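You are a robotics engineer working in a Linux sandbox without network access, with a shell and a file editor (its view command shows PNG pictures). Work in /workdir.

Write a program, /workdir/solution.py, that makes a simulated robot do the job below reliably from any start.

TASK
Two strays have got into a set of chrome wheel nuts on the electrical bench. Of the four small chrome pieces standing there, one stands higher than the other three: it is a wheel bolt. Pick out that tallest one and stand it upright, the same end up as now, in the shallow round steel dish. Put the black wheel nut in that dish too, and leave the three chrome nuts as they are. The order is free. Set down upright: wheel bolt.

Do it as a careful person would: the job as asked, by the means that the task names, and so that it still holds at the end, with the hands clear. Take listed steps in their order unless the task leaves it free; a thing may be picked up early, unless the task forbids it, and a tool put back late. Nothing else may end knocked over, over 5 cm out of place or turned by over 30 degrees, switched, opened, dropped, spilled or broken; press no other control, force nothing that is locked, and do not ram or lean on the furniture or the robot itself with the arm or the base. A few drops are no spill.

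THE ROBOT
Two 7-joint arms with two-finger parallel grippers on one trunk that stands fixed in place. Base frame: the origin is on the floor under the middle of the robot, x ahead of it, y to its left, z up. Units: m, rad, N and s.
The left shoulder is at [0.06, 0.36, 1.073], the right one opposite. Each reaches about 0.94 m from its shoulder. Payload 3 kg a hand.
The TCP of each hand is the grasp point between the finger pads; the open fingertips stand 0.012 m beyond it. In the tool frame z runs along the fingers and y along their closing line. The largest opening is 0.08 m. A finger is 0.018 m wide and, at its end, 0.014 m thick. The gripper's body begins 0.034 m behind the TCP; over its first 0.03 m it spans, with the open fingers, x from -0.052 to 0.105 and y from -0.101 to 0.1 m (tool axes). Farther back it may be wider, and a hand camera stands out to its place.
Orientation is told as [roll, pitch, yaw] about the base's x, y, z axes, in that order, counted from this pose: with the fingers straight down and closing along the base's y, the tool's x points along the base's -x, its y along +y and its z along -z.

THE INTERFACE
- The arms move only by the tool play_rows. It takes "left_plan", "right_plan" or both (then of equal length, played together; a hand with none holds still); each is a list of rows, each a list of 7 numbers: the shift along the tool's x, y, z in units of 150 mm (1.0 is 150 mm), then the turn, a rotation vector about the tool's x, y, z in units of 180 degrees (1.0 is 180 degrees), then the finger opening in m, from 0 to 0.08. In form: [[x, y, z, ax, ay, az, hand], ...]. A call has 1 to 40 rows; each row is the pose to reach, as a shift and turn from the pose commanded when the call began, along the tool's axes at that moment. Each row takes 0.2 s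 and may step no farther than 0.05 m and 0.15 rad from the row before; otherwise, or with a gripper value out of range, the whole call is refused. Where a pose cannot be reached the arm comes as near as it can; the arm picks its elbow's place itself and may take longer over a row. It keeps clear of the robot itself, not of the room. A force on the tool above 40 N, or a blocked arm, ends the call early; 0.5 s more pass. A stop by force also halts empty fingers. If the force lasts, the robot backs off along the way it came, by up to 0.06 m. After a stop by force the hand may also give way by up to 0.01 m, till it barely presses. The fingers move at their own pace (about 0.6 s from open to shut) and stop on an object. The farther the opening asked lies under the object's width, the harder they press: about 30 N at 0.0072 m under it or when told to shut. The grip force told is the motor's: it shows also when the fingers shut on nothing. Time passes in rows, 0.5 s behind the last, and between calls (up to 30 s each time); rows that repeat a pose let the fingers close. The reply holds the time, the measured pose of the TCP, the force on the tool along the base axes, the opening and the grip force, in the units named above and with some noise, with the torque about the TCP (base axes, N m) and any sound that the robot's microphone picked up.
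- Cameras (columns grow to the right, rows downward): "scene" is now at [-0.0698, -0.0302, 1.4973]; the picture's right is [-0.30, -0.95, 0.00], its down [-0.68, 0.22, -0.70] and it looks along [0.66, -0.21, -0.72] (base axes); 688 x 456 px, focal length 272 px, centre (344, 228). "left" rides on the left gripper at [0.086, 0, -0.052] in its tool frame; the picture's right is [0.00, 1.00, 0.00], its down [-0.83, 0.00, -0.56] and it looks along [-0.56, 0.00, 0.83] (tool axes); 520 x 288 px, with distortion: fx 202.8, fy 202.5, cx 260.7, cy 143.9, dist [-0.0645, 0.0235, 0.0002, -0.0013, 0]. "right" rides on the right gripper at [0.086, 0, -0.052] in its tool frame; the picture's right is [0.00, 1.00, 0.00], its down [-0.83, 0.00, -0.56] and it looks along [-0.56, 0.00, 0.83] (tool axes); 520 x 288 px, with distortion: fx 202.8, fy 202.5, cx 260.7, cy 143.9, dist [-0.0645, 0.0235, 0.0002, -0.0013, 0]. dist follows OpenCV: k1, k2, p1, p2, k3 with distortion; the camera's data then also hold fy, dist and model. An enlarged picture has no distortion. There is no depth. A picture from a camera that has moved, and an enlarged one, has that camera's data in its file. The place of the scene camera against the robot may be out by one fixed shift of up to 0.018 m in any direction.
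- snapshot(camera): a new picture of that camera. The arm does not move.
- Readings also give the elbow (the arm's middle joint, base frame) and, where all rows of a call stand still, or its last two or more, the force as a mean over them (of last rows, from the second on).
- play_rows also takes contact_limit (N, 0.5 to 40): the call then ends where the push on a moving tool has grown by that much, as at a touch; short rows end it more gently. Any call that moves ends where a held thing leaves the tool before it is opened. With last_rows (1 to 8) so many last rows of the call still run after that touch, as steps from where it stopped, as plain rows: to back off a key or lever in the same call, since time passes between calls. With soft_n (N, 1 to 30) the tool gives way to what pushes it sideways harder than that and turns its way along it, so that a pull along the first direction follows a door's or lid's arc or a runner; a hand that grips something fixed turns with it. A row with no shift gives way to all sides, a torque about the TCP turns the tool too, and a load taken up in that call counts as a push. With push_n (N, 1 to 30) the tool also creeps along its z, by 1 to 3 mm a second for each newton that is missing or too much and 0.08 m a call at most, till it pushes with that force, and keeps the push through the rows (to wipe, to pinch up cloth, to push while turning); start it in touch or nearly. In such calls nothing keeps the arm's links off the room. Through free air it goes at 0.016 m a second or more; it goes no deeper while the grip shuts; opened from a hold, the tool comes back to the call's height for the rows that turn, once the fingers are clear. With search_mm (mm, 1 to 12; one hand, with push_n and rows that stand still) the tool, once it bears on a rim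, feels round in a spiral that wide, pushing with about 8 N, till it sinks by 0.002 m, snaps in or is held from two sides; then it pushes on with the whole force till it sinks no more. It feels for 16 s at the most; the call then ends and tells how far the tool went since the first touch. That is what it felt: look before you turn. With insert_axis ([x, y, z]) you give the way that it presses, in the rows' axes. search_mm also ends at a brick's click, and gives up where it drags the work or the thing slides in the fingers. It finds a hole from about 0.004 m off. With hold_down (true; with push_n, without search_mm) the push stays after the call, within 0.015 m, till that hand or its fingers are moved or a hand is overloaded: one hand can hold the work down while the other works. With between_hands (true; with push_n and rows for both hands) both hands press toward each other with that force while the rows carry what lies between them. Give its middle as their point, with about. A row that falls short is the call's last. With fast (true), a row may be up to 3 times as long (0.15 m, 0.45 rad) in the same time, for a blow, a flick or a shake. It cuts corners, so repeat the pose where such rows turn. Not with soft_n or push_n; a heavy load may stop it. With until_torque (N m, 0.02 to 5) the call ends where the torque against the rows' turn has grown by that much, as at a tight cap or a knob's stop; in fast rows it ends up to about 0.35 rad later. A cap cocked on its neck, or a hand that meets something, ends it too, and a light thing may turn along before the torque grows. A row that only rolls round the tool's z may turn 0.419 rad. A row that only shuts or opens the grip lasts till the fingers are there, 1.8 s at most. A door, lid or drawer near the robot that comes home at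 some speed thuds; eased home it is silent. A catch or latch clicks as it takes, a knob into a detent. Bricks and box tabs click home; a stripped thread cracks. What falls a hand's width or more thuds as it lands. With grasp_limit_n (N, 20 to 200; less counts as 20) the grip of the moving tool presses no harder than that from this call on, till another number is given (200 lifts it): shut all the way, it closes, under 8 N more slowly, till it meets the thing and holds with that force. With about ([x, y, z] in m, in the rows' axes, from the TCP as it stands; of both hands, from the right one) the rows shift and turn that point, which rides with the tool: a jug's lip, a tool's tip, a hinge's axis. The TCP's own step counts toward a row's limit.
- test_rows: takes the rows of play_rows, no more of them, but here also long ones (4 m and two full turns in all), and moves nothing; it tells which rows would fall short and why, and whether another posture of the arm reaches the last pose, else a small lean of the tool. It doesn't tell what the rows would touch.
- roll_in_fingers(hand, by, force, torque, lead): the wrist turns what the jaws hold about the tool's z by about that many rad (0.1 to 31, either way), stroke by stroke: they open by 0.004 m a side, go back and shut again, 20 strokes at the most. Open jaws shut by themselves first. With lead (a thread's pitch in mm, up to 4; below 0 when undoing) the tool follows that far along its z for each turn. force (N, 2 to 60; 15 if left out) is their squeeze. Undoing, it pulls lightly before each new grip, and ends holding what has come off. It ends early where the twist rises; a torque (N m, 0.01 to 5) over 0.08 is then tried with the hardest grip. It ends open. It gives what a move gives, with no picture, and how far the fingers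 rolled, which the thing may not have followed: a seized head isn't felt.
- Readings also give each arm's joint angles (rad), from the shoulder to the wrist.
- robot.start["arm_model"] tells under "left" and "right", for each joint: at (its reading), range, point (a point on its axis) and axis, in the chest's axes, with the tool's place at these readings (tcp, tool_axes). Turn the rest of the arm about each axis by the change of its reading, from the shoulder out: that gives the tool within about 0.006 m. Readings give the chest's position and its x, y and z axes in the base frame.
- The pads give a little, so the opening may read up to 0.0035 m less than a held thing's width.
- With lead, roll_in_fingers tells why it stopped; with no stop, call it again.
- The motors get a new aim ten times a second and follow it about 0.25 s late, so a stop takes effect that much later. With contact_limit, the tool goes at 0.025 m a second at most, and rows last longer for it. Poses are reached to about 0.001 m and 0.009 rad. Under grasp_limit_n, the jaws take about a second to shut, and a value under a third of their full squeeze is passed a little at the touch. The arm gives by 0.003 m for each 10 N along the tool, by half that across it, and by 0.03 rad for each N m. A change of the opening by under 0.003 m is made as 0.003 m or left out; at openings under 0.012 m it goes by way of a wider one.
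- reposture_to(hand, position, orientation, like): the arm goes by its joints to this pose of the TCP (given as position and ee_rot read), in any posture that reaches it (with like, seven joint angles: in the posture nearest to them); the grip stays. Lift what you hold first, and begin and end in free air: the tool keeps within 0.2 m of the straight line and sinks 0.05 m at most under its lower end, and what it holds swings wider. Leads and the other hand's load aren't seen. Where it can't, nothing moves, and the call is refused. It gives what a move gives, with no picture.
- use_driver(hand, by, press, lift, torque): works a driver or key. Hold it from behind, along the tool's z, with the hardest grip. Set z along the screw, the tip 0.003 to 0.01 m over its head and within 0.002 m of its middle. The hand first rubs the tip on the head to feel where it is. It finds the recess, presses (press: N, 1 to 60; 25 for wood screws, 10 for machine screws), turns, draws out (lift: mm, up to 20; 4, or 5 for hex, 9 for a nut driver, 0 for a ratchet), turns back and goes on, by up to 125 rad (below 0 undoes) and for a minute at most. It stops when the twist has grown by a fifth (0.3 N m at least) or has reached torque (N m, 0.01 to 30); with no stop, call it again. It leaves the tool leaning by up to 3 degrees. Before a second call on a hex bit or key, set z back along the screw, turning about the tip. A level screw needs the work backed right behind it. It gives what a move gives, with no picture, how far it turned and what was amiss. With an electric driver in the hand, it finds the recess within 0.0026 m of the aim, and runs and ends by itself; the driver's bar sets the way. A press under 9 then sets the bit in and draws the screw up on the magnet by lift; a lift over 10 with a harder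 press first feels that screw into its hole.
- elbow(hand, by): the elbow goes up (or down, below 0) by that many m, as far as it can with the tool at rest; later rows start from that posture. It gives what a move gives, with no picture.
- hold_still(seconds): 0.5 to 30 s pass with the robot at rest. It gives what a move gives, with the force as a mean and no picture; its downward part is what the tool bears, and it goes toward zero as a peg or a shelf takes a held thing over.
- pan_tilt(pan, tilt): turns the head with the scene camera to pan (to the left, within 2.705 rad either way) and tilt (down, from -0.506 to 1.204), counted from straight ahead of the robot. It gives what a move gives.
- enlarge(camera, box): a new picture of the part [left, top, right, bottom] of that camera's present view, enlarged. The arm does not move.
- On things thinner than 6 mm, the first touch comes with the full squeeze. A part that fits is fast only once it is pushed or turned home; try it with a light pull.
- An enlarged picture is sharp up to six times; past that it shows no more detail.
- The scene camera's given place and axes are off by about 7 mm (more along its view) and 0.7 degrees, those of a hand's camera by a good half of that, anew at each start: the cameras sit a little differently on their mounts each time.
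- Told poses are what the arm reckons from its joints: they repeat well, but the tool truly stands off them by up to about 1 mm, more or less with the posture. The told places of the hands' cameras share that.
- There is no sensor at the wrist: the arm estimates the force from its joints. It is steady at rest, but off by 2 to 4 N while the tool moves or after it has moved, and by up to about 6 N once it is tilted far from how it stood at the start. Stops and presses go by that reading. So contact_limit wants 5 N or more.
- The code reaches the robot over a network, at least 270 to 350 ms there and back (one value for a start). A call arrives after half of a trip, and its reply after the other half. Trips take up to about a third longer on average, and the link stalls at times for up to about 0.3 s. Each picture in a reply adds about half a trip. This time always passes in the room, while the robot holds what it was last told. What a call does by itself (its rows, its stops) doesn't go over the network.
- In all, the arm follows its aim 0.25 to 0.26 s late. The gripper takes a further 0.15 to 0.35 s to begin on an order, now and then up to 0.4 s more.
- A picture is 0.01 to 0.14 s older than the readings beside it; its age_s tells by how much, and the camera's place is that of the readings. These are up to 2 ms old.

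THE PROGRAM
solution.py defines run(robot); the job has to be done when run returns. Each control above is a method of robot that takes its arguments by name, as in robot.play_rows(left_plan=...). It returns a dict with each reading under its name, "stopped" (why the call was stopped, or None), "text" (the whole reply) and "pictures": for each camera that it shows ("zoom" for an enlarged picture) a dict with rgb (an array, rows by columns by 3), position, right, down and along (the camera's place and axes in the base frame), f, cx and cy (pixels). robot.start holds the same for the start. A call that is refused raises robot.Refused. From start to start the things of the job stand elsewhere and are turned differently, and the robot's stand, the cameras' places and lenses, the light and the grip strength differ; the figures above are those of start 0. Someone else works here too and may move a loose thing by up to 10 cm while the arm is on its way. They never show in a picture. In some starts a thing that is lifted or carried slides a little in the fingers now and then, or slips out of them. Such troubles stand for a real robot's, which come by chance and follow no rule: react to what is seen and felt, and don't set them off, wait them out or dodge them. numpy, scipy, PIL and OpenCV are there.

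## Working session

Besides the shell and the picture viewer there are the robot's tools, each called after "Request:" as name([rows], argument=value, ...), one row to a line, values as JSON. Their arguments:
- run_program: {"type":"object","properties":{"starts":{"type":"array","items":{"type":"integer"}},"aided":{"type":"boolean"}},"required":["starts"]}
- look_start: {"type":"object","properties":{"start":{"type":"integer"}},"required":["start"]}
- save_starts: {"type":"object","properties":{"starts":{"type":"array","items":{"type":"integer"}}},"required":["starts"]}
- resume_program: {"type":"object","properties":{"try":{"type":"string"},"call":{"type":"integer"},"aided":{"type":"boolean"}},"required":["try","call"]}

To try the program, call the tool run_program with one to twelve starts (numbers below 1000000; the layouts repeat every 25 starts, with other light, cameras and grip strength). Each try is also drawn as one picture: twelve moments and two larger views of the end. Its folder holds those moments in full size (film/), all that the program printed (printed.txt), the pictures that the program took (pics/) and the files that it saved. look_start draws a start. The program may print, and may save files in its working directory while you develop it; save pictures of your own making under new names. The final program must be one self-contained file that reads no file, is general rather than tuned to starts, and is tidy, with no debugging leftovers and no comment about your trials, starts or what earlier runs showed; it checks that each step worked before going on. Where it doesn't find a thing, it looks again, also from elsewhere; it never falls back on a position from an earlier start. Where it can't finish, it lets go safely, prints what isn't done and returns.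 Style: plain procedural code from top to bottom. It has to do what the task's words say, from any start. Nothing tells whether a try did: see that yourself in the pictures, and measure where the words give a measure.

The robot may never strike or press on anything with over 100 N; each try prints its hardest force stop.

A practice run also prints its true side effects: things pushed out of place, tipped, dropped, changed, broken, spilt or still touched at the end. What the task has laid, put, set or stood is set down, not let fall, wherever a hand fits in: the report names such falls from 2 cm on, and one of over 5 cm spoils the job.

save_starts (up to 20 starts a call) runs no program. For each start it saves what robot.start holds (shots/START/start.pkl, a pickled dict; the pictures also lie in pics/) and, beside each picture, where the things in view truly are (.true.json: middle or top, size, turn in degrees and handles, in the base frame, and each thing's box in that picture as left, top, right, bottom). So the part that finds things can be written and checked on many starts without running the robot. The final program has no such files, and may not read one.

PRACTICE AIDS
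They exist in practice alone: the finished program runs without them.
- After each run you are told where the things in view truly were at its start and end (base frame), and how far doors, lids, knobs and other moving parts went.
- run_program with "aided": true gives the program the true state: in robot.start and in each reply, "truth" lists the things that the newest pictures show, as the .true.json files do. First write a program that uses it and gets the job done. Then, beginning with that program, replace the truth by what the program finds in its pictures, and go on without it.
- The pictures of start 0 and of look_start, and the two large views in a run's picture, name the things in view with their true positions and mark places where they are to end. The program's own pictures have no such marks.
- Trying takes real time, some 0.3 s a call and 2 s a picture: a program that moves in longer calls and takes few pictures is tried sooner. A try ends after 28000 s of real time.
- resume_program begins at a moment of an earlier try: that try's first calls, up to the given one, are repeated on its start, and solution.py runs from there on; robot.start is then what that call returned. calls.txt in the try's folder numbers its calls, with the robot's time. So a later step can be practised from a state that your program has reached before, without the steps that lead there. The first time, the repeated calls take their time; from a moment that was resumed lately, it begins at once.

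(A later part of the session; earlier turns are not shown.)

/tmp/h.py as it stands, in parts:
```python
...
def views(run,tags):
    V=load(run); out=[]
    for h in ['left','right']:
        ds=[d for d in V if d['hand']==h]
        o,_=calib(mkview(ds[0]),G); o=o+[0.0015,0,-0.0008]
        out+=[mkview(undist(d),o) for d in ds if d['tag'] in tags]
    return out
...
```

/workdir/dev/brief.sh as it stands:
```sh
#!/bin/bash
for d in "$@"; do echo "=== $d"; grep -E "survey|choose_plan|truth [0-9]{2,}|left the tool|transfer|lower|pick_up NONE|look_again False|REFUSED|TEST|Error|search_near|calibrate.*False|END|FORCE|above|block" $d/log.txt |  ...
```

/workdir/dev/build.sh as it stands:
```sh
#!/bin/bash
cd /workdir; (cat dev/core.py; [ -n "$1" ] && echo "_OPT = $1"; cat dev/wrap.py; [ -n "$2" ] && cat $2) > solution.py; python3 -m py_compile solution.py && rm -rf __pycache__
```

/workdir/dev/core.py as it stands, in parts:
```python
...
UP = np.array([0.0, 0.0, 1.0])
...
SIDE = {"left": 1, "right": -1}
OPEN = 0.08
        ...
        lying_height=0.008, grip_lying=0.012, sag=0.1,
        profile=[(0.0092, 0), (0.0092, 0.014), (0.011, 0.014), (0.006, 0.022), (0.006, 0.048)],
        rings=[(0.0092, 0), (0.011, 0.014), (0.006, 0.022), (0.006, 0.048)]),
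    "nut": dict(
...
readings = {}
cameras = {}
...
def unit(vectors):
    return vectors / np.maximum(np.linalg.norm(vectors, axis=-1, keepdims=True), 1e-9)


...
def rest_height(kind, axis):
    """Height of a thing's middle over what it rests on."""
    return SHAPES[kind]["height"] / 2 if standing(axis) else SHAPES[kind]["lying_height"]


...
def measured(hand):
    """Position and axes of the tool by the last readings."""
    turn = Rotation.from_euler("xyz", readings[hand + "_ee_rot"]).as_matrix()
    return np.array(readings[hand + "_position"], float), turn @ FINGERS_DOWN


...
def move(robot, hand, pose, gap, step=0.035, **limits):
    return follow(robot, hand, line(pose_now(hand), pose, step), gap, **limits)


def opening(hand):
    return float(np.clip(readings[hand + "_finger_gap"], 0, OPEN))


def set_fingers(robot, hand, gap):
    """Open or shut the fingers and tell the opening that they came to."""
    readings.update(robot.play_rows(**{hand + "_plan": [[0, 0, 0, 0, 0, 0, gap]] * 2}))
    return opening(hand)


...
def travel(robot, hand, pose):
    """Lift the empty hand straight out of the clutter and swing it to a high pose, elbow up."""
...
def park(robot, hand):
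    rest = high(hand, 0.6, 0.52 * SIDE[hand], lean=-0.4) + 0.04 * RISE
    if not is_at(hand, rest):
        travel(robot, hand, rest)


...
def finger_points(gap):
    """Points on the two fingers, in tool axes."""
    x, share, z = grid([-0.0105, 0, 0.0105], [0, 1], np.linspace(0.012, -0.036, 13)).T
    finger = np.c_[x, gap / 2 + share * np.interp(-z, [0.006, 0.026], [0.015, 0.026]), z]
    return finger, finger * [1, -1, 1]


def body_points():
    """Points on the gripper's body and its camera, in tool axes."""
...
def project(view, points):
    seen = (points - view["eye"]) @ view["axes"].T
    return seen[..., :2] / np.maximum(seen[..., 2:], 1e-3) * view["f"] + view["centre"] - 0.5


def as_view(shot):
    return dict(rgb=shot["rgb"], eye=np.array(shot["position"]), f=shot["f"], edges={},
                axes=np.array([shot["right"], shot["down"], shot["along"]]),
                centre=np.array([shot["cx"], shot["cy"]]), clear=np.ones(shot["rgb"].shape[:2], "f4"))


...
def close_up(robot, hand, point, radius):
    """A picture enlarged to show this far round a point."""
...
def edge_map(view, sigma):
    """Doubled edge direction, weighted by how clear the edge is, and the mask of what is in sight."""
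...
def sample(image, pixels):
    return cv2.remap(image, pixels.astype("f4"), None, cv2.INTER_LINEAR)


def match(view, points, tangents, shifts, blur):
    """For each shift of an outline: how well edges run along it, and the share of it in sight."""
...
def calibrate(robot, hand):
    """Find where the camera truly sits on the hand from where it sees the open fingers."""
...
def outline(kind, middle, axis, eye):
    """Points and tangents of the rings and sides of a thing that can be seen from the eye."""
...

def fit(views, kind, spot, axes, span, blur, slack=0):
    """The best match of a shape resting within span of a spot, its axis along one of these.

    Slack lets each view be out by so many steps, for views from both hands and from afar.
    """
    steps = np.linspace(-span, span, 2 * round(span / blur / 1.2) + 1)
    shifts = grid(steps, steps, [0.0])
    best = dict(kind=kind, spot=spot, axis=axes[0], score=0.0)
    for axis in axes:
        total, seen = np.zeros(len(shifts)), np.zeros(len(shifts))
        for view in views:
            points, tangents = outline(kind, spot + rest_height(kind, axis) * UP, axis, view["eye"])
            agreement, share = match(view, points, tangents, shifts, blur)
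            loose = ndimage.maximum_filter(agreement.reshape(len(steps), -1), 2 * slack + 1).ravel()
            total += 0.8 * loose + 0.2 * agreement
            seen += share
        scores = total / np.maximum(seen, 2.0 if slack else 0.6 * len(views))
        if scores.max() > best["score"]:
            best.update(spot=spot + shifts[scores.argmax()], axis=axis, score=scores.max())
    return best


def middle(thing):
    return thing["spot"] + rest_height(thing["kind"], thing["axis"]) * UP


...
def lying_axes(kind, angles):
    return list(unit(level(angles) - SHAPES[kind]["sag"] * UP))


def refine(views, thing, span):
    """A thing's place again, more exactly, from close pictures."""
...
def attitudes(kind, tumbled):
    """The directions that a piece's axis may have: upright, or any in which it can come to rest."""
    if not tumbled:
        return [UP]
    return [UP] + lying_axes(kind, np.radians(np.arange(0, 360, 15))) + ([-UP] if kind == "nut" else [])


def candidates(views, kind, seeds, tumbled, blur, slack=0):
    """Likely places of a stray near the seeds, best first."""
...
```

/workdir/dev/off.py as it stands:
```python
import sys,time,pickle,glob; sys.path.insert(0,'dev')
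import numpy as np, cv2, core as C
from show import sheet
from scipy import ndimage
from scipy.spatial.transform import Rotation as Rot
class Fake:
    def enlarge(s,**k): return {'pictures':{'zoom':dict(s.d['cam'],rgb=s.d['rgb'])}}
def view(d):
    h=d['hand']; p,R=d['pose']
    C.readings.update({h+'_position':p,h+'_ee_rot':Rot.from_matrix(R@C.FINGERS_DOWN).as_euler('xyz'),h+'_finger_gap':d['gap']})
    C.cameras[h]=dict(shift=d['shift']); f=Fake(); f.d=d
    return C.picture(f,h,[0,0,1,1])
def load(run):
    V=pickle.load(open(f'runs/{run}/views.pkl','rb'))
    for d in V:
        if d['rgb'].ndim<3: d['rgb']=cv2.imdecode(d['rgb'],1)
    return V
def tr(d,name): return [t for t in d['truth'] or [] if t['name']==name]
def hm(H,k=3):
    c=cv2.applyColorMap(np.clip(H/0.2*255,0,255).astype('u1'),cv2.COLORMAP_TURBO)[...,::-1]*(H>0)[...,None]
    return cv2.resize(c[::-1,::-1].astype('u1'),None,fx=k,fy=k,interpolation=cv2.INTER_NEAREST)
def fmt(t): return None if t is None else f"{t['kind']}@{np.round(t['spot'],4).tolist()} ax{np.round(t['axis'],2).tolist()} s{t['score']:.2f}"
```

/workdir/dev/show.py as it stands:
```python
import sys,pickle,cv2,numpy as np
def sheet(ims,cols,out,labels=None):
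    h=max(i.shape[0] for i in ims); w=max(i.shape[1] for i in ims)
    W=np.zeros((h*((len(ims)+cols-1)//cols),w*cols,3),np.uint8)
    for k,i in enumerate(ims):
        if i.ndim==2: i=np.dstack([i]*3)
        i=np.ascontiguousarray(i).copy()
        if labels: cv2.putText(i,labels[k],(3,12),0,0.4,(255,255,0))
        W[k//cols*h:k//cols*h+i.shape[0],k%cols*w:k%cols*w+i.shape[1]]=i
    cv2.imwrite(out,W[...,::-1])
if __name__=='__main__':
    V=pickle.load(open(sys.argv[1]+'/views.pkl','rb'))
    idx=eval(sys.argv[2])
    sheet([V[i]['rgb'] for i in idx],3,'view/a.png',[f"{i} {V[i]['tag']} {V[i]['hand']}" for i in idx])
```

```bash
cd /workdir; sed -n '/choose_plan bolt/,$p' runs/011_start26/log.txt | cut -c1-250 | head -50; dev/brief.sh runs/011_start{3,5,6}
```

```text
 190.2 choose_plan bolt dish left cost 0.37 short 0.0 end 0.0 pick [0.732, 0.293, 0.898, -1.92, -0.524] place [0.73, -0.171, 0.912, -3.142, -0.524] room 22.0 11.4 [0.2s v40]
 193.3 refine bolt@[0.7296, 0.2942, 0.86] ax[0.0, 0.0, 1.0] s0.72 moved 2.6 [0.0s v41]
 200.4 refine bolt@[0.7296, 0.2942, 0.86] ax[0.0, 0.0, 1.0] s0.79 moved 0.0 [0.0s v42]
 202.7 set_fingers 0.000 -> 0.0109 [0.0s v42]
 202.7 pick_up ok [0.1s v42]
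 202.7 route 36 rows z 48 69 70 71 72 74 75 76 78 89 115 116 [0.0s v42]
 202.7    STOP stopped in row 17 (left hand): the held thing left the tool; the commanded pose is now the
 206.8 follow FAIL left miss [0.031, 0.2899, -0.0128, 0.7411, -0.0004] gap 0.0 F [-1.3, 0.0, -1.3] {} J  [0.0s v42]
 208.4 set_fingers 0.020 -> 0.02 [0.0s v42]
 208.4 transfer False [0.1s v42]
 216.1    truth 43 wheel bolt ([0.72, 0.163, 0.868], 96)
 221.4 candidates 70 seeds: bolt@[0.7225, 0.165, 0.86] ax[-0.7, 0.7, -0.1] s0.41 | bolt@[0.7261, 0.2444, 0.86] ax[0.0, 0.0, 1.0] s0.34 | bolt@[0.9031, 0.12, 0.86] ax[-1.0, 0.0, -0.1] s0.26 [18.3s v45]
 248.6 identify none bolt [0.4s v48]
 259.6 identify none bolt [0.4s v51]
 268.8 identify none bolt [0.3s v54]
 280.4 identify none bolt [0.3s v57]
 280.4 search_near None [20.0s v57]
 280.4 look_again False [20.0s v57]
 373.2 candidates 9 seeds: nut@[0.7656, -0.1701, 0.874] ax[0.0, 0.0, 1.0] s1.01 [1.7s v84]
 373.2 identify nut@[0.7656, -0.1701, 0.874] ax[0.0, 0.0, 1.0] s0.85 shade [0.22, 0.21, 0.21] asnut 0.85 [1.7s v84]
 373.2 candidates 9 seeds: bolt@[0.762, -0.1567, 0.874] ax[-0.26, 0.96, -0.1] s0.28 | bolt@[0.7656, -0.1835, 0.874] ax[-0.0, -1.0, -0.1] s0.27 [2.3s v84]
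 373.2 identify none bolt [2.5s v84]
 373.2 inspect_dish dish@[0.7536, -0.1715, 0.86] ax[0.0, 0.0, 1.0] s0.74 [4.4s v84]
 373.2 candidates 43 seeds: bolt@[0.7152, 0.2535, 0.86] ax[0.0, 0.0, 1.0] s0.35 | bolt@[0.7135, -0.0535, 0.86] ax[0.0, 0.0, 1.0] s0.34 | bolt@[0.6865, -0.0178, 0.86] ax[0.0, 0.0, 1.0] s0.29 [0.5s v84]
 393.2 identify none bolt [0.4s v87]
 407.3 identify none bolt [0.3s v90]
 417.7 identify none bolt [0.3s v93]
 428.5 identify none bolt [0.4s v96]
 428.5 candidates 130 seeds: bolt@[0.7222, 0.163, 0.86] ax[-0.7, 0.7, -0.1] s0.45 | bolt@[0.7152, 0.2535, 0.86] ax[0.0, 0.0, 1.0] s0.35 | bolt@[0.7135, -0.0535, 0.86] ax[0.0, 0.0, 1.0] s0.34 [28.3s v96]
 471.4 identify none bolt [0.4s v99]
 483.1 identify none bolt [0.4s v102]
 498.2 identify none bolt [0.4s v105]
 514.0 identify none bolt [0.3s v108]
 514.0 survey dish@[0.7536, -0.1715, 0.86] ax[0.0, 0.0, 1.0] s0.74 front 0.691 | nut@[0.7656, -0.1701, 0.874] ax[0.0, 0.0, 1.0] s0.85 [48.9s v108]
 520.5 END
=== runs/011_start3
 117.8 survey dish@[0.9154, -0.0304, 0.86] s0.75 front 0.591 | nut@[0.684, -0.303, 0.86] s0.87 | bolt@[0.7658, 0.0626, 0.86] s0.71 v34
 127.3 choose_plan nut dish right cost 2.89 pick [0.684, -0.303, 0.885, 3.142, -0.785] place [0.907, -0.035, 0.899, 3.491, -0.785] room 21.5 1.7 v34
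 146.2    truth 37 black wheel nut ([0.907, -0.035, 0.926], 0)
 154.0 lower True dz 0.4 F [0.9, 0.7, 4.7] v37
 155.6 transfer True v37
 163.0    truth 38 top dish ([0.913, -0.03, 0.874], None)
 163.0    truth 38 black wheel nut ([0.905, -0.036, 0.889], 0)
 175.7 choose_plan bolt dish right cost 1.63 pick [0.766, 0.063, 0.898, 3.142, -0.785] place [0.894, -0.018, 0.912, 3.316, -0.785] room 19.4 -2.0 v40
 187.1    row 6 (right hand): the held thing left the tool
 190.5 transfer False v42
 240.7 search_near bolt@[0.7653, 0.063, 0.86] s0.72 v48
 251.4 choose_plan bolt dish right cost 1.63 pick [0.765, 0.063, 0.898, 3.142, -0.785] place [0.894, -0.018, 0.912, 3.316, -0.785] room 19.7 -2.0 v48
 262.6    row 7 (right hand): the held thing left the tool
 266.3 transfer False v50
 278.1    truth 51 wheel bolt ([0.763, 0.051, 0.884], 0)
 312.9 search_near bolt@[0.7645, 0.0514, 0.86] s0.73 v56
 323.0 choose_plan bolt dish right cost 1.62 pick [0.765, 0.051, 0.898, 3.142, -0.785] place [0.894, -0.018, 0.912, 3.316, -0.785] room 20.2 -2.0 v56
 337.6    truth 59 wheel bolt ([0.894, -0.018, 0.954], 0)
 348.7 lower True dz 7.4 F [1.0, 1.0, 3.9] v59
 350.2 transfer True v59
 357.4    truth 60 wheel bolt ([0.892, -0.017, 0.898], 0)
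 357.4    truth 60 black wheel nut ([0.906, -0.037, 0.889], 0)
 371.2 END
=== runs/011_start5
 118.3 survey dish@[0.7638, -0.0362, 0.86] s0.74 front 0.591 | nut@[0.6135, -0.2963, 0.86] s0.91 | bolt@[0.6455, -0.071, 0.86] s0.68 v34
 124.2 choose_plan nut dish right cost 0.26 pick [0.613, -0.296, 0.885, 3.142, -0.349] place [0.774, -0.036, 0.899, 3.142, -0.349] room 52.0 12.0 v34
 135.9    row 14 (right hand): the held thing left the tool
 141.1 transfer False v36
 147.8    truth 37 black wheel nut ([0.67, -0.184, 0.875], 0)
 191.2 search_near nut@[0.6713, -0.1837, 0.86] s0.94 v45
 202.6 choose_plan nut dish left cost 0.27 pick [0.671, -0.184, 0.885, -3.491, -0.349] place [0.774, -0.036, 0.899, -3.491, -0.349] room 22.6 12.5 v45
 218.2    truth 48 black wheel nut ([0.774, -0.036, 0.919], 0)
 226.0 lower True dz -0.5 F [0.3, 0.1, -0.9] v48
 227.6 transfer True v48
 240.1    truth 49 black wheel nut ([0.774, -0.038, 0.889], 0)
 259.5 choose_plan bolt dish left cost 0.33 pick [0.645, -0.071, 0.898, -2.094, -0.175] place [0.74, -0.036, 0.912, -3.142, -0.175] room 18.9 12.2 v51
 273.7    truth 54 wheel bolt ([0.741, -0.036, 0.939], 0)
 281.9 lower True dz 0.6 F [1.5, 0.4, 0.4] v54
 283.3 transfer True v54
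 296.4    truth 55 wheel bolt ([0.74, -0.038, 0.898], 0)
 309.8 END
=== runs/011_start6
 129.8 survey dish@[0.9147, 0.0729, 0.86] s0.72 front 0.693 | nut@[0.7967, -0.0434, 0.86] s0.90 | bolt@[0.8093, 0.2262, 0.86] s0.73 v34
 135.7 choose_plan nut dish left cost 1.56 pick [0.797, -0.043, 0.885, -3.665, -0.785] place [0.925, 0.073, 0.899, -3.665, -0.785] room 21.5 -0.9 v34
 138.5    truth 35 black wheel nut ([0.751, -0.121, 0.875], 0)
 138.5 pick_up NONE v35
 138.5 transfer False v35
 150.8    truth 36 black wheel nut ([0.747, -0.128, 0.875], 0)
 180.5 search_near nut@[0.7481, -0.1268, 0.86] s0.90 v41
 189.2 choose_plan nut dish left cost 1.56 pick [0.748, -0.127, 0.885, -3.665, -0.785] place [0.925, 0.073, 0.899, -3.665, -0.785] room 21.5 -0.9 v41
 205.6    truth 44 black wheel nut ([0.925, 0.073, 0.917], 0)
 214.3 lower True dz 16.0 F [1.2, -2.2, 1.6] v44
 215.8 transfer True v44
 223.2    truth 45 black wheel nut ([0.924, 0.075, 0.889], 0)
 238.4 choose_plan bolt dish left cost 0.35 pick [0.809, 0.226, 0.898, -2.618, -0.611] place [0.89, 0.073, 0.912, -3.142, -0.611] room 29.1 10.2 v47
 253.7    truth 50 wheel bolt ([0.891, 0.073, 0.939], 0)
 262.3 lower True dz 0.4 F [-0.7, -1.1, 0.4] v50
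 263.9 transfer True v50
 271.4    truth 51 wheel bolt ([0.892, 0.072, 0.898], 0)
 285.4 END
```

```bash
cd /workdir; sed -n '/189.2 choose_plan/,/223.2/p' runs/011_start6/log.txt | cut -c1-220; cat > /tmp/a7.py <<'EOF'
import sys; sys.path.insert(0,'/workdir/dev')
from off import *
def draw(v,t,col=(255,0,0),k=1):
    im=v['rgb'].copy()
    p,_=C.outline(t['kind'],C.middle(t),t['axis'],v['eye'])
    for q in C.project(v,p): cv2.circle(im,(int(round(q[0])),int(round(q[1]))),0,col,-1)
    return im
V=load('011_start26'); ims=[]
for i,sp in [(46,[0.7225,0.165,0.86]),(97,[0.7225,0.165,0.86])]:
    vs=[view(d) for d in V[i:i+3]]
    c=C.candidates(vs,'bolt',[np.array(sp)],True,0.0012)
    b=C.refine(vs,c[0],0.004); print(fmt(c[0]),fmt(b),fmt(C.refine(vs,dict(b,kind='nut',axis=C.UP),0.014)))
    ims+=[draw(v,b) for v in vs]
print([t for t in V[46]['truth'] if 'wheel' in t['name']])
V=load('011_start6'); ims+=[V[i]['rgb'] for i in (43,44,45)]
sheet(ims,3,'view/a.png')
EOF
python3 /tmp/a7.py
```

```text
 189.2 choose_plan nut dish left cost 1.56 short 0.0 end 0.0 pick [0.748, -0.127, 0.885, -3.665, -0.785] place [0.925, 0.073, 0.899, -3.665, -0.785] room 21.5 -0.9 [0.5s v41]
 192.1 refine nut@[0.7474, -0.1282, 0.86] ax[0.0, 0.0, 1.0] s0.93 moved 1.6 [0.0s v42]
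 198.1 refine nut@[0.748, -0.1282, 0.86] ax[0.0, 0.0, 1.0] s0.95 moved 0.7 [0.0s v43]
 200.3 set_fingers 0.000 -> 0.0207 [0.0s v43]
 200.3 pick_up ok [0.1s v43]
 200.3 route 22 rows z 36 57 59 61 65 101 102 69 [0.0s v43]
 205.6    truth 44 black wheel nut ([0.925, 0.073, 0.917], 0)
 205.6 refine dish@[0.9168, 0.073, 0.86] ax[0.0, 0.0, 1.0] s0.75 moved 2.1 [0.0s v44]
 209.1    STOP stopped in row 5 (left hand): the force on the tool changed by as much as was asked; the c
 210.9 follow FAIL left miss [-0.0003, -0.0003, 0.0197, 0.0014, 0.0084] gap 0.0207 F [-0.2, -1.6, 1.1] {'contact_limit': 5} J  [0.0s v44]
 212.0    STOP stopped in row 8 (left hand): the force on the tool changed by as much as was asked; the c
 214.3 follow FAIL left miss [-0.0007, -0.0001, 0.02, 0.0022, 0.0014] gap 0.0207 F [1.2, -2.2, 1.6] {'contact_limit': 5} J  [0.0s v44]
 214.3 lower True dz 16.0 F [1.2, -2.2, 1.6] [0.0s v44]
 215.8 set_fingers 0.029 -> 0.0286 [0.0s v44]
 215.8 transfer True [0.2s v44]
 223.2    truth 45 black wheel nut ([0.924, 0.075, 0.889], 0)
bolt@[0.7225, 0.165, 0.86] ax[-0.7, 0.7, -0.1] s0.39 bolt@[0.7225, 0.163, 0.86] ax[-0.7, 0.7, -0.1] s0.41 nut@[0.7113, 0.1477, 0.86] ax[0.0, 0.0, 1.0] s0.67
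bolt@[0.7225, 0.165, 0.86] ax[-0.7, 0.7, -0.1] s0.40 bolt@[0.7225, 0.163, 0.86] ax[-0.7, 0.7, -0.1] s0.40 nut@[0.7113, 0.147, 0.86] ax[0.0, 0.0, 1.0] s0.68
[{'name': 'wheel bolt', 'centre': [0.72, 0.163, 0.868], 'size': [0.02, 0.017, 0.048], 'yaw': 36.0, 'tilt': 96, 'foot_top_z': [0.853, 0.883]}, {'name': 'black wheel nut', 'centre': [0.764, -0.168, 0.889], 'size': [0.022, 0.019, 0.03], 'yaw': 119.0, 'tilt': 0, 'foot_top_z': [0.874, 0.904]}, {'name': 'chrome wheel nut', 'centre': [0.713, 0.25, 0.875], 'size': [0.022, 0.019, 0.03], 'yaw': 0.0, 'tilt': 0, 'foot_top_z': [0.86, 0.89]}, {'name': 'chrome wheel nut', 'centre': [0.709, 0.148, 0.875], 'size': [0.022, 0.019, 0.03], 'yaw': 4.0, 'tilt': 0, 'foot_top_z': [0.86, 0.89]}, {'name': 'chrome wheel nut', 'centre': [0.713, -0.05, 0.875], 'size': [0.022, 0.019, 0.03], 'yaw': 0.0, 'tilt': 0, 'foot_top_z': [0.86, 0.89]}]
```

View /workdir/view/a.png

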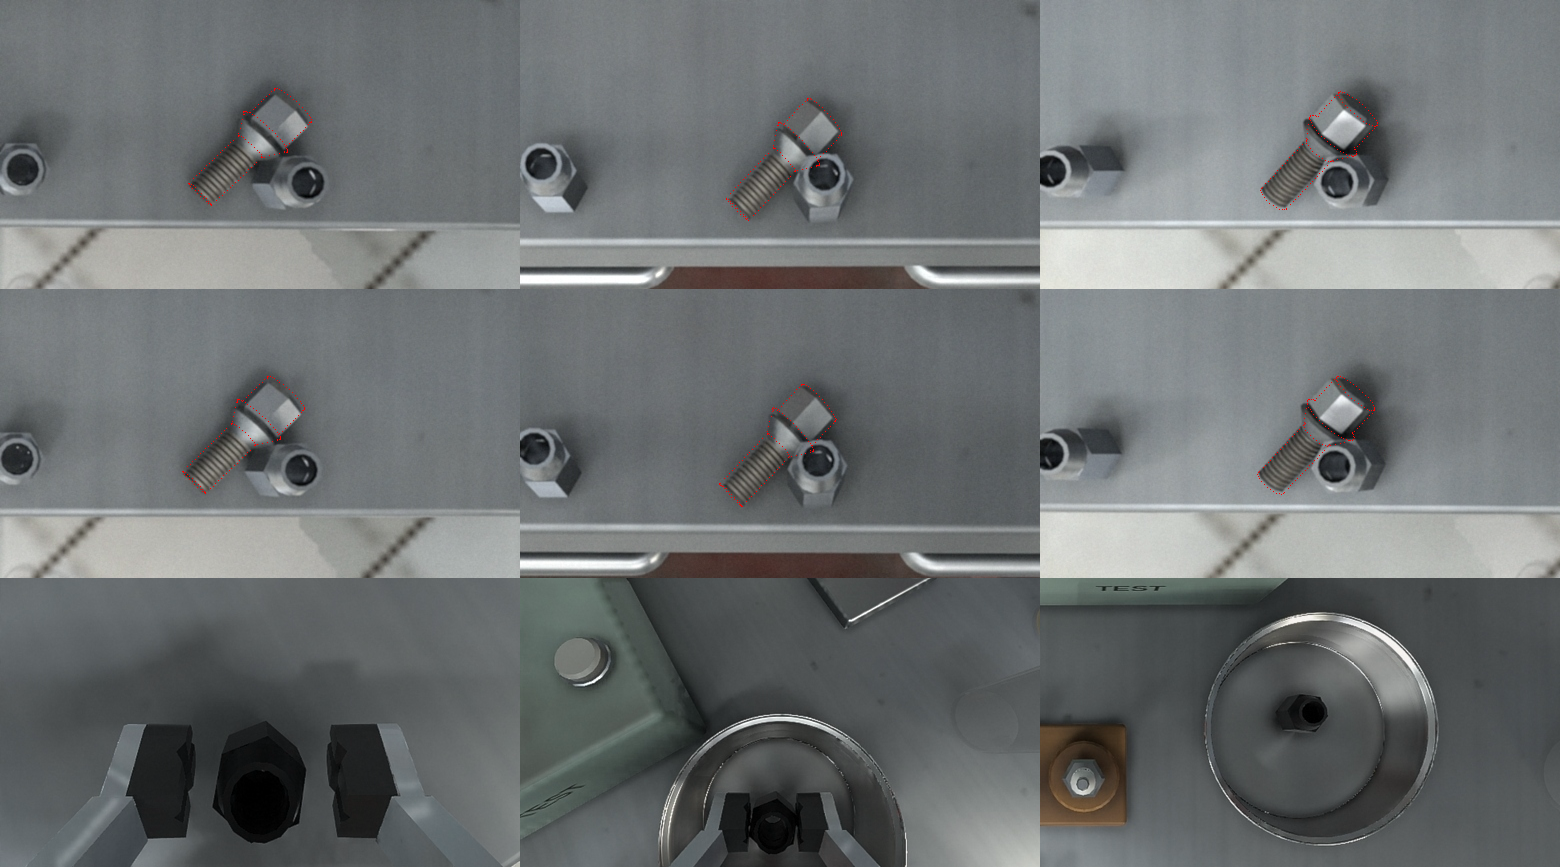

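```bash
cd /workdir; cat > /tmp/x_shape.py <<'EOF'
def _run(robot):
    readings.update(robot.start)
    for hand in SIDE:
        position, axes = measured(hand)
        camera = as_view(robot.start["pictures"][hand])
        cameras[hand] = dict(camera, eye=(camera["eye"] - position) @ axes, axes=camera["axes"] @ axes, shift=np.zeros(3), calibrated=False)
    park(robot, 'left'); park(robot, 'right'); calibrate(robot, 'right')
    travel(robot, 'right', np.array([0.58, -0.25, 1.2, 1.5708, 0.0]))
    move(robot, 'right', np.array([0.58, -0.2, 1.25, 1.5708, 0.98]), OPEN)
    travel(robot, 'left', np.array([0.58, 0.15, 1.15, 0.0, 0.0]))
    for h, lean, gap in [(0, 0, 0.03), (-0.785, 0, 0.03), (-1.5708, 0, 0.03), (-1.5708, 0.7, 0.03), (-1.5708, 1.2, 0.03), (-1.5708, 0, 0.08), (-3.1416, 0, 0.02)]:
        move(robot, 'left', np.array([0.58, 0.10, 1.15, h, lean]), gap)
        set_fingers(robot, 'left', gap)
        p, a = measured('left')
        close_up(robot, 'right', p - 0.06 * a[:, 2], 0.085)
        _V[-1]['other'] = (p, a, opening('left'))
EOF
dev/build.sh "{}" /tmp/x_shape.py
```

```text
(no output)
```

Request:
run_program(starts=[4], aided=true)

```text
start 4: the program ran to its end; ended at 59 s after 31 calls; force stops 0; side effects: none; picture: runs/012_start4/film.png
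truly, at the start (base frame, m): wheel bolt middle [0.76, 0.273, 0.884], turned -48.0 degrees; top dish top [0.821, -0.027, 0.874], turned 17.0 degrees; black wheel nut middle [0.763, 0.122, 0.875], turned -175.0 degrees; chrome wheel nut middle [0.7, 0.3, 0.875], turned 0.0 degrees; chrome wheel nut middle [0.7, 0.0, 0.875], turned 0.0 degrees; chrome wheel nut middle [0.7, 0.2, 0.875], turned 0.0 degrees
truly, at the end (base frame, m): wheel bolt middle [0.76, 0.273, 0.884], turned -48.0 degrees; top dish top [0.821, -0.027, 0.874], turned 17.0 degrees; black wheel nut middle [0.763, 0.122, 0.875], turned -175.0 degrees; chrome wheel nut middle [0.7, 0.0, 0.875], turned 0.0 degrees; chrome wheel nut middle [0.7, 0.2, 0.875], turned 0.0 degrees; chrome wheel nut middle [0.7, 0.3, 0.875], turned 0.0 degrees; steel parts dish middle [0.821, -0.027, 0.885], turned 17.0 degrees; new spark plug middle [0.89, 0.145, 0.907], turned 0.0 degrees; sooty spark plug middle [0.89, 0.2, 0.907], turned 0.0 degrees; sooty spark plug middle [0.89, 0.255, 0.907], turned 0.0 degrees; spark plug stand middle [0.89, 0.2, 0.871], turned -90.0 degrees
```

```bash
cd /workdir; cat runs/012_start4/log.txt | cut -c1-200; cat > /tmp/a8.py <<'EOF'
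import sys; sys.path.insert(0,'/workdir/dev')
from off import *
V=load('012_start4'); ims=[]
for k in (1,3,5,7):
    d=V[k]; v=view(d); p,a,g=d['other']
    im=cv2.resize(v['rgb'],None,fx=1.6,fy=1.6,interpolation=cv2.INTER_CUBIC); im=(255*(im/255.)**0.6).astype('u1')
    for P,col in [(C.body_points(),(255,0,0)),(np.vstack(C.finger_points(g)),(0,255,0))]:
        for q in (C.project(v,p+P@a.T)+0.5)*1.6: cv2.circle(im,(int(q[0]),int(q[1])),1,col,-1)
    ims.append(im)
sheet(ims,2,'view/a.png')
EOF
python3 /tmp/a8.py
```

```text
  14.0    truth 0 wheel bolt ([0.76, 0.273, 0.884], 0)
  14.0    truth 0 top dish ([0.821, -0.027, 0.874], None)
  14.0    truth 0 black wheel nut ([0.763, 0.122, 0.875], 0)
  14.0 calibrate right [ 3.5  0.8 -0.5] True [0.3s v0]
  32.6 set_fingers 0.030 -> 0.0305 [0.0s v0]
  36.6 set_fingers 0.030 -> 0.0305 [0.0s v1]
  40.5 set_fingers 0.030 -> 0.0305 [0.0s v2]
  44.4 set_fingers 0.030 -> 0.0305 [0.0s v3]
  47.9 set_fingers 0.030 -> 0.0305 [0.0s v4]
  52.8 set_fingers 0.080 -> 0.0799 [0.0s v5]
  58.1 set_fingers 0.020 -> 0.0202 [0.0s v6]
  58.1 END
```

View /workdir/view/a.png

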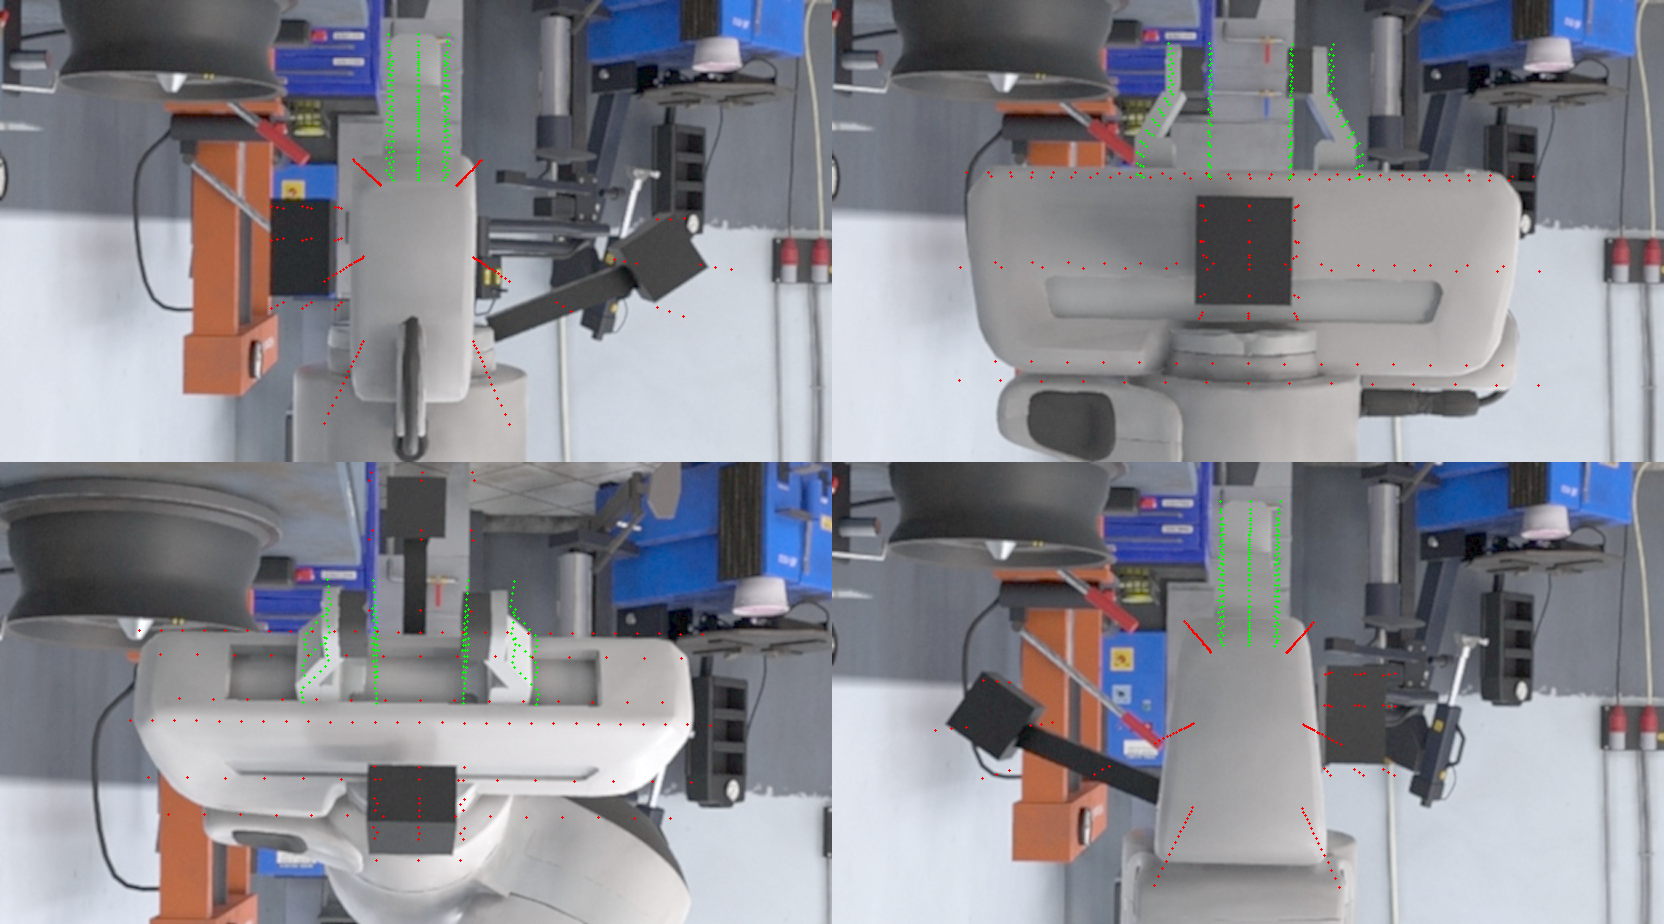

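```bash
cd /workdir; cat > /tmp/a9.py <<'EOF'
import sys; sys.path.insert(0,'/workdir/dev')
from off import *
def perpoint(v,t,blur=0.0006,k=3):
    P,T=C.outline(t['kind'],C.middle(t),t['axis'],v['eye'])
    st=C.project(v,P+1e-4*T)-C.project(v,P); a=2*np.arctan2(st[:,1],st[:,0])
    depth=np.mean((P-v['eye'])@v['axes'][2]); e=C.sample(C.edge_map(v,blur*v['f']/depth),C.project(v,P[None]))[0]
    s=-(e[:,0]*np.cos(a)+e[:,1]*np.sin(a)); q=C.project(v,P); c=q.mean(0); half=0.032*v['f']/depth; k=200/half
    M=np.array([[k,0,200-k*c[0]],[0,k,200-k*c[1]]]); im=cv2.warpAffine(v['rgb'],M,(400,400),flags=cv2.INTER_CUBIC)
    for p,x in zip(q,s):
        cv2.circle(im,tuple(int(z) for z in M@np.r_[p,1]),2,(0,255,0) if x>0.6 else (255,255,0) if x>0.2 else (255,0,0),-1)
    cv2.putText(im,f"{s.mean():.2f}",(5,20),0,0.6,(255,255,0)); return im
ims=[]
V=load('011_start26')
for i in (46,47,48):
    v=view(V[i]); b=C.refine([v],dict(kind='bolt',spot=np.array([0.7225,0.163,0.86]),axis=C.lying_axes('bolt',np.array([2.356]))[0]),0.004); ims.append(perpoint(v,b))
for r in ['007_start28','007_start31','007_start37','007_start38','007_start39']:
    W=pickle.load(open(f'runs/{r}/views.pkl','rb'))
    d=[d for d in W if d['tag']=='lyingz'][1]; d['shift']=np.zeros(3); v=view(d); t=tr(d,'wheel bolt')[0]
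    if t['tilt']<45: continue
    b=C.fit([v],'bolt',np.array(t['centre'][:2]+[0.86]),C.attitudes('bolt',True)[1:],0.014,0.0012); b=C.refine([v],b,0.004); print(t,fmt(b)); ims.append(perpoint(v,b))
sheet(ims,4,'view/a.png')
EOF
python3 /tmp/a9.py
```

```text
{'name': 'wheel bolt', 'centre': [0.807, 0.077, 0.868], 'size': [0.02, 0.017, 0.048], 'yaw': -71.0, 'tilt': 96, 'foot_top_z': [0.857, 0.879]} bolt@[0.8098, 0.077, 0.86] ax[0.94, 0.32, -0.1] s0.43
{'name': 'wheel bolt', 'centre': [0.844, 0.222, 0.87], 'size': [0.02, 0.017, 0.048], 'yaw': -92.0, 'tilt': 86, 'foot_top_z': [0.856, 0.884]} bolt@[0.8482, 0.2171, 0.86] ax[0.99, 0.03, -0.1] s0.30
{'name': 'wheel bolt', 'centre': [0.642, 0.414, 0.868], 'size': [0.02, 0.017, 0.048], 'yaw': 121.0, 'tilt': 96, 'foot_top_z': [0.853, 0.883]} bolt@[0.6413, 0.4077, 0.86] ax[0.7, 0.7, -0.1] s0.40
{'name': 'wheel bolt', 'centre': [0.648, -0.153, 0.868], 'size': [0.02, 0.017, 0.048], 'yaw': 47.0, 'tilt': 96, 'foot_top_z': [0.857, 0.879]} bolt@[0.6501, -0.1501, 0.86] ax[0.84, -0.53, -0.1] s0.41
{'name': 'wheel bolt', 'centre': [0.734, 0.075, 0.868], 'size': [0.02, 0.017, 0.048], 'yaw': 14.0, 'tilt': 96, 'foot_top_z': [0.853, 0.883]} bolt@[0.7334, 0.0736, 0.86] ax[-0.38, 0.92, -0.1] s0.62
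```

View /workdir/view/a.png

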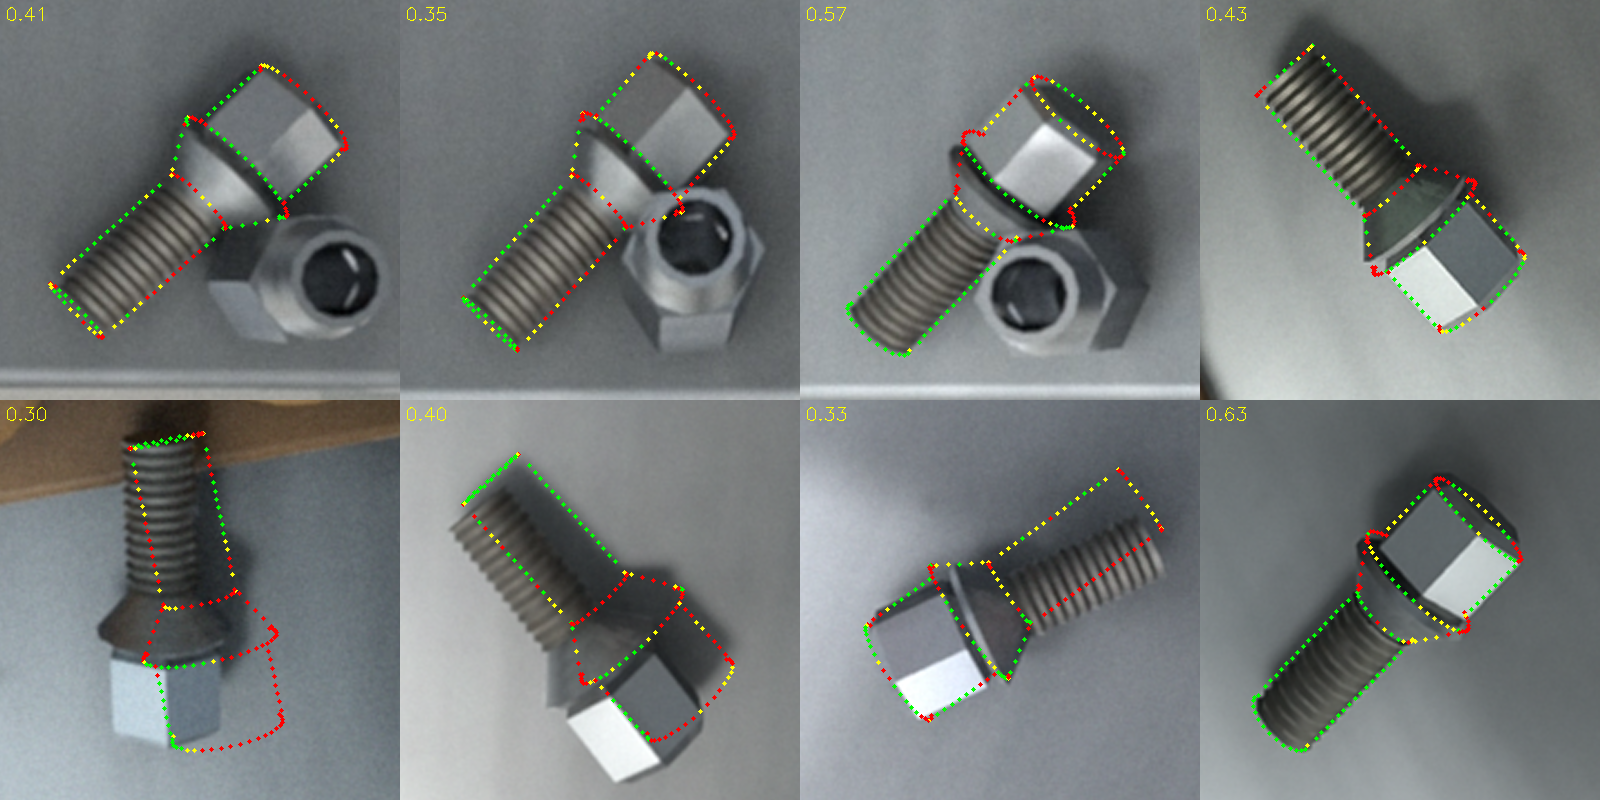

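```bash
cd /workdir; python3 - <<'EOF'
s=open('dev/core.py').read()
s=s.replace('''        profile=[(0.0092, 0), (0.0092, 0.014), (0.011, 0.014), (0.006, 0.022), (0.006, 0.048)],
        rings=[(0.0092, 0), (0.011, 0.014), (0.006, 0.022), (0.006, 0.048)]),''','''        profile=[(0.0092, 0), (0.0092, 0.0135), (0.0112, 0.0155), (0.006, 0.023), (0.006, 0.048)],
        rings=[(0.0092, 0), (0.0112, 0.0155), (0.006, 0.023), (0.006, 0.048)]),''')
s=s.replace('''def fit(views, kind, spot, axes, span, blur, slack=0):''','''def thread(middle, axis, view):
    """Points and tangents of the bolt's thread, and the weight it has in a view that may not resolve it."""
    sight = view["eye"] - middle
    near = unit(sight - (sight @ axis) * axis)
    side = np.cross(axis, near)
    angle = 0.7 * np.sin(2.4 * np.arange(48))[:, None]
    points = middle + np.linspace(0.001, 0.023, 48)[:, None] * axis + 0.006 * (np.cos(angle) * near + np.sin(angle) * side)
    pitch_pixels = 0.002 * view["f"] * (sight @ near) / (sight @ sight)
    return points, np.cos(angle) * side - np.sin(angle) * near, np.interp(pitch_pixels, [2.8, 4.5], [0, 0.4])


def fit(views, kind, spot, axes, span, blur, slack=0):''')
s=s.replace('''        total, seen = np.zeros(len(shifts)), np.zeros(len(shifts))
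        for view in views:
            points, tangents = outline(kind, spot + rest_height(kind, axis) * UP, axis, view["eye"])
            agreement, share = match(view, points, tangents, shifts, blur)
''','''        total, seen = np.zeros(len(shifts)), np.zeros(len(shifts))
        centre = spot + rest_height(kind, axis) * UP
        for view in views:
            agreement, share = match(view, *outline(kind, centre, axis, view["eye"]), shifts, blur)
            points, tangents, weight = thread(centre, axis, view)
            if kind == "bolt" and weight > 0:
                agreement += weight * (match(view, points, tangents, shifts, 0.0002)[0] - agreement)
''')
open('dev/core.py','w').write(s)
EOF
sed -i 's/cv2.putText(im,f"{s.mean():.2f}"/cv2.putText(im,f"{s.mean():.2f} {t['"'"'score'"'"']:.2f}"/' /tmp/a9.py; python3 /tmp/a9.py | cut -d'}' -f2
```

```text
 bolt@[0.8111, 0.077, 0.86] ax[0.94, 0.32, -0.1] s0.50
 bolt@[0.8502, 0.2221, 0.86] ax[0.98, -0.16, -0.1] s0.48
 bolt@[0.628, 0.414, 0.86] ax[0.03, -0.99, -0.1] s0.24
 bolt@[0.648, -0.153, 0.86] ax[0.73, -0.68, -0.1] s0.53
 bolt@[0.7334, 0.0735, 0.86] ax[-0.38, 0.92, -0.1] s0.46
```

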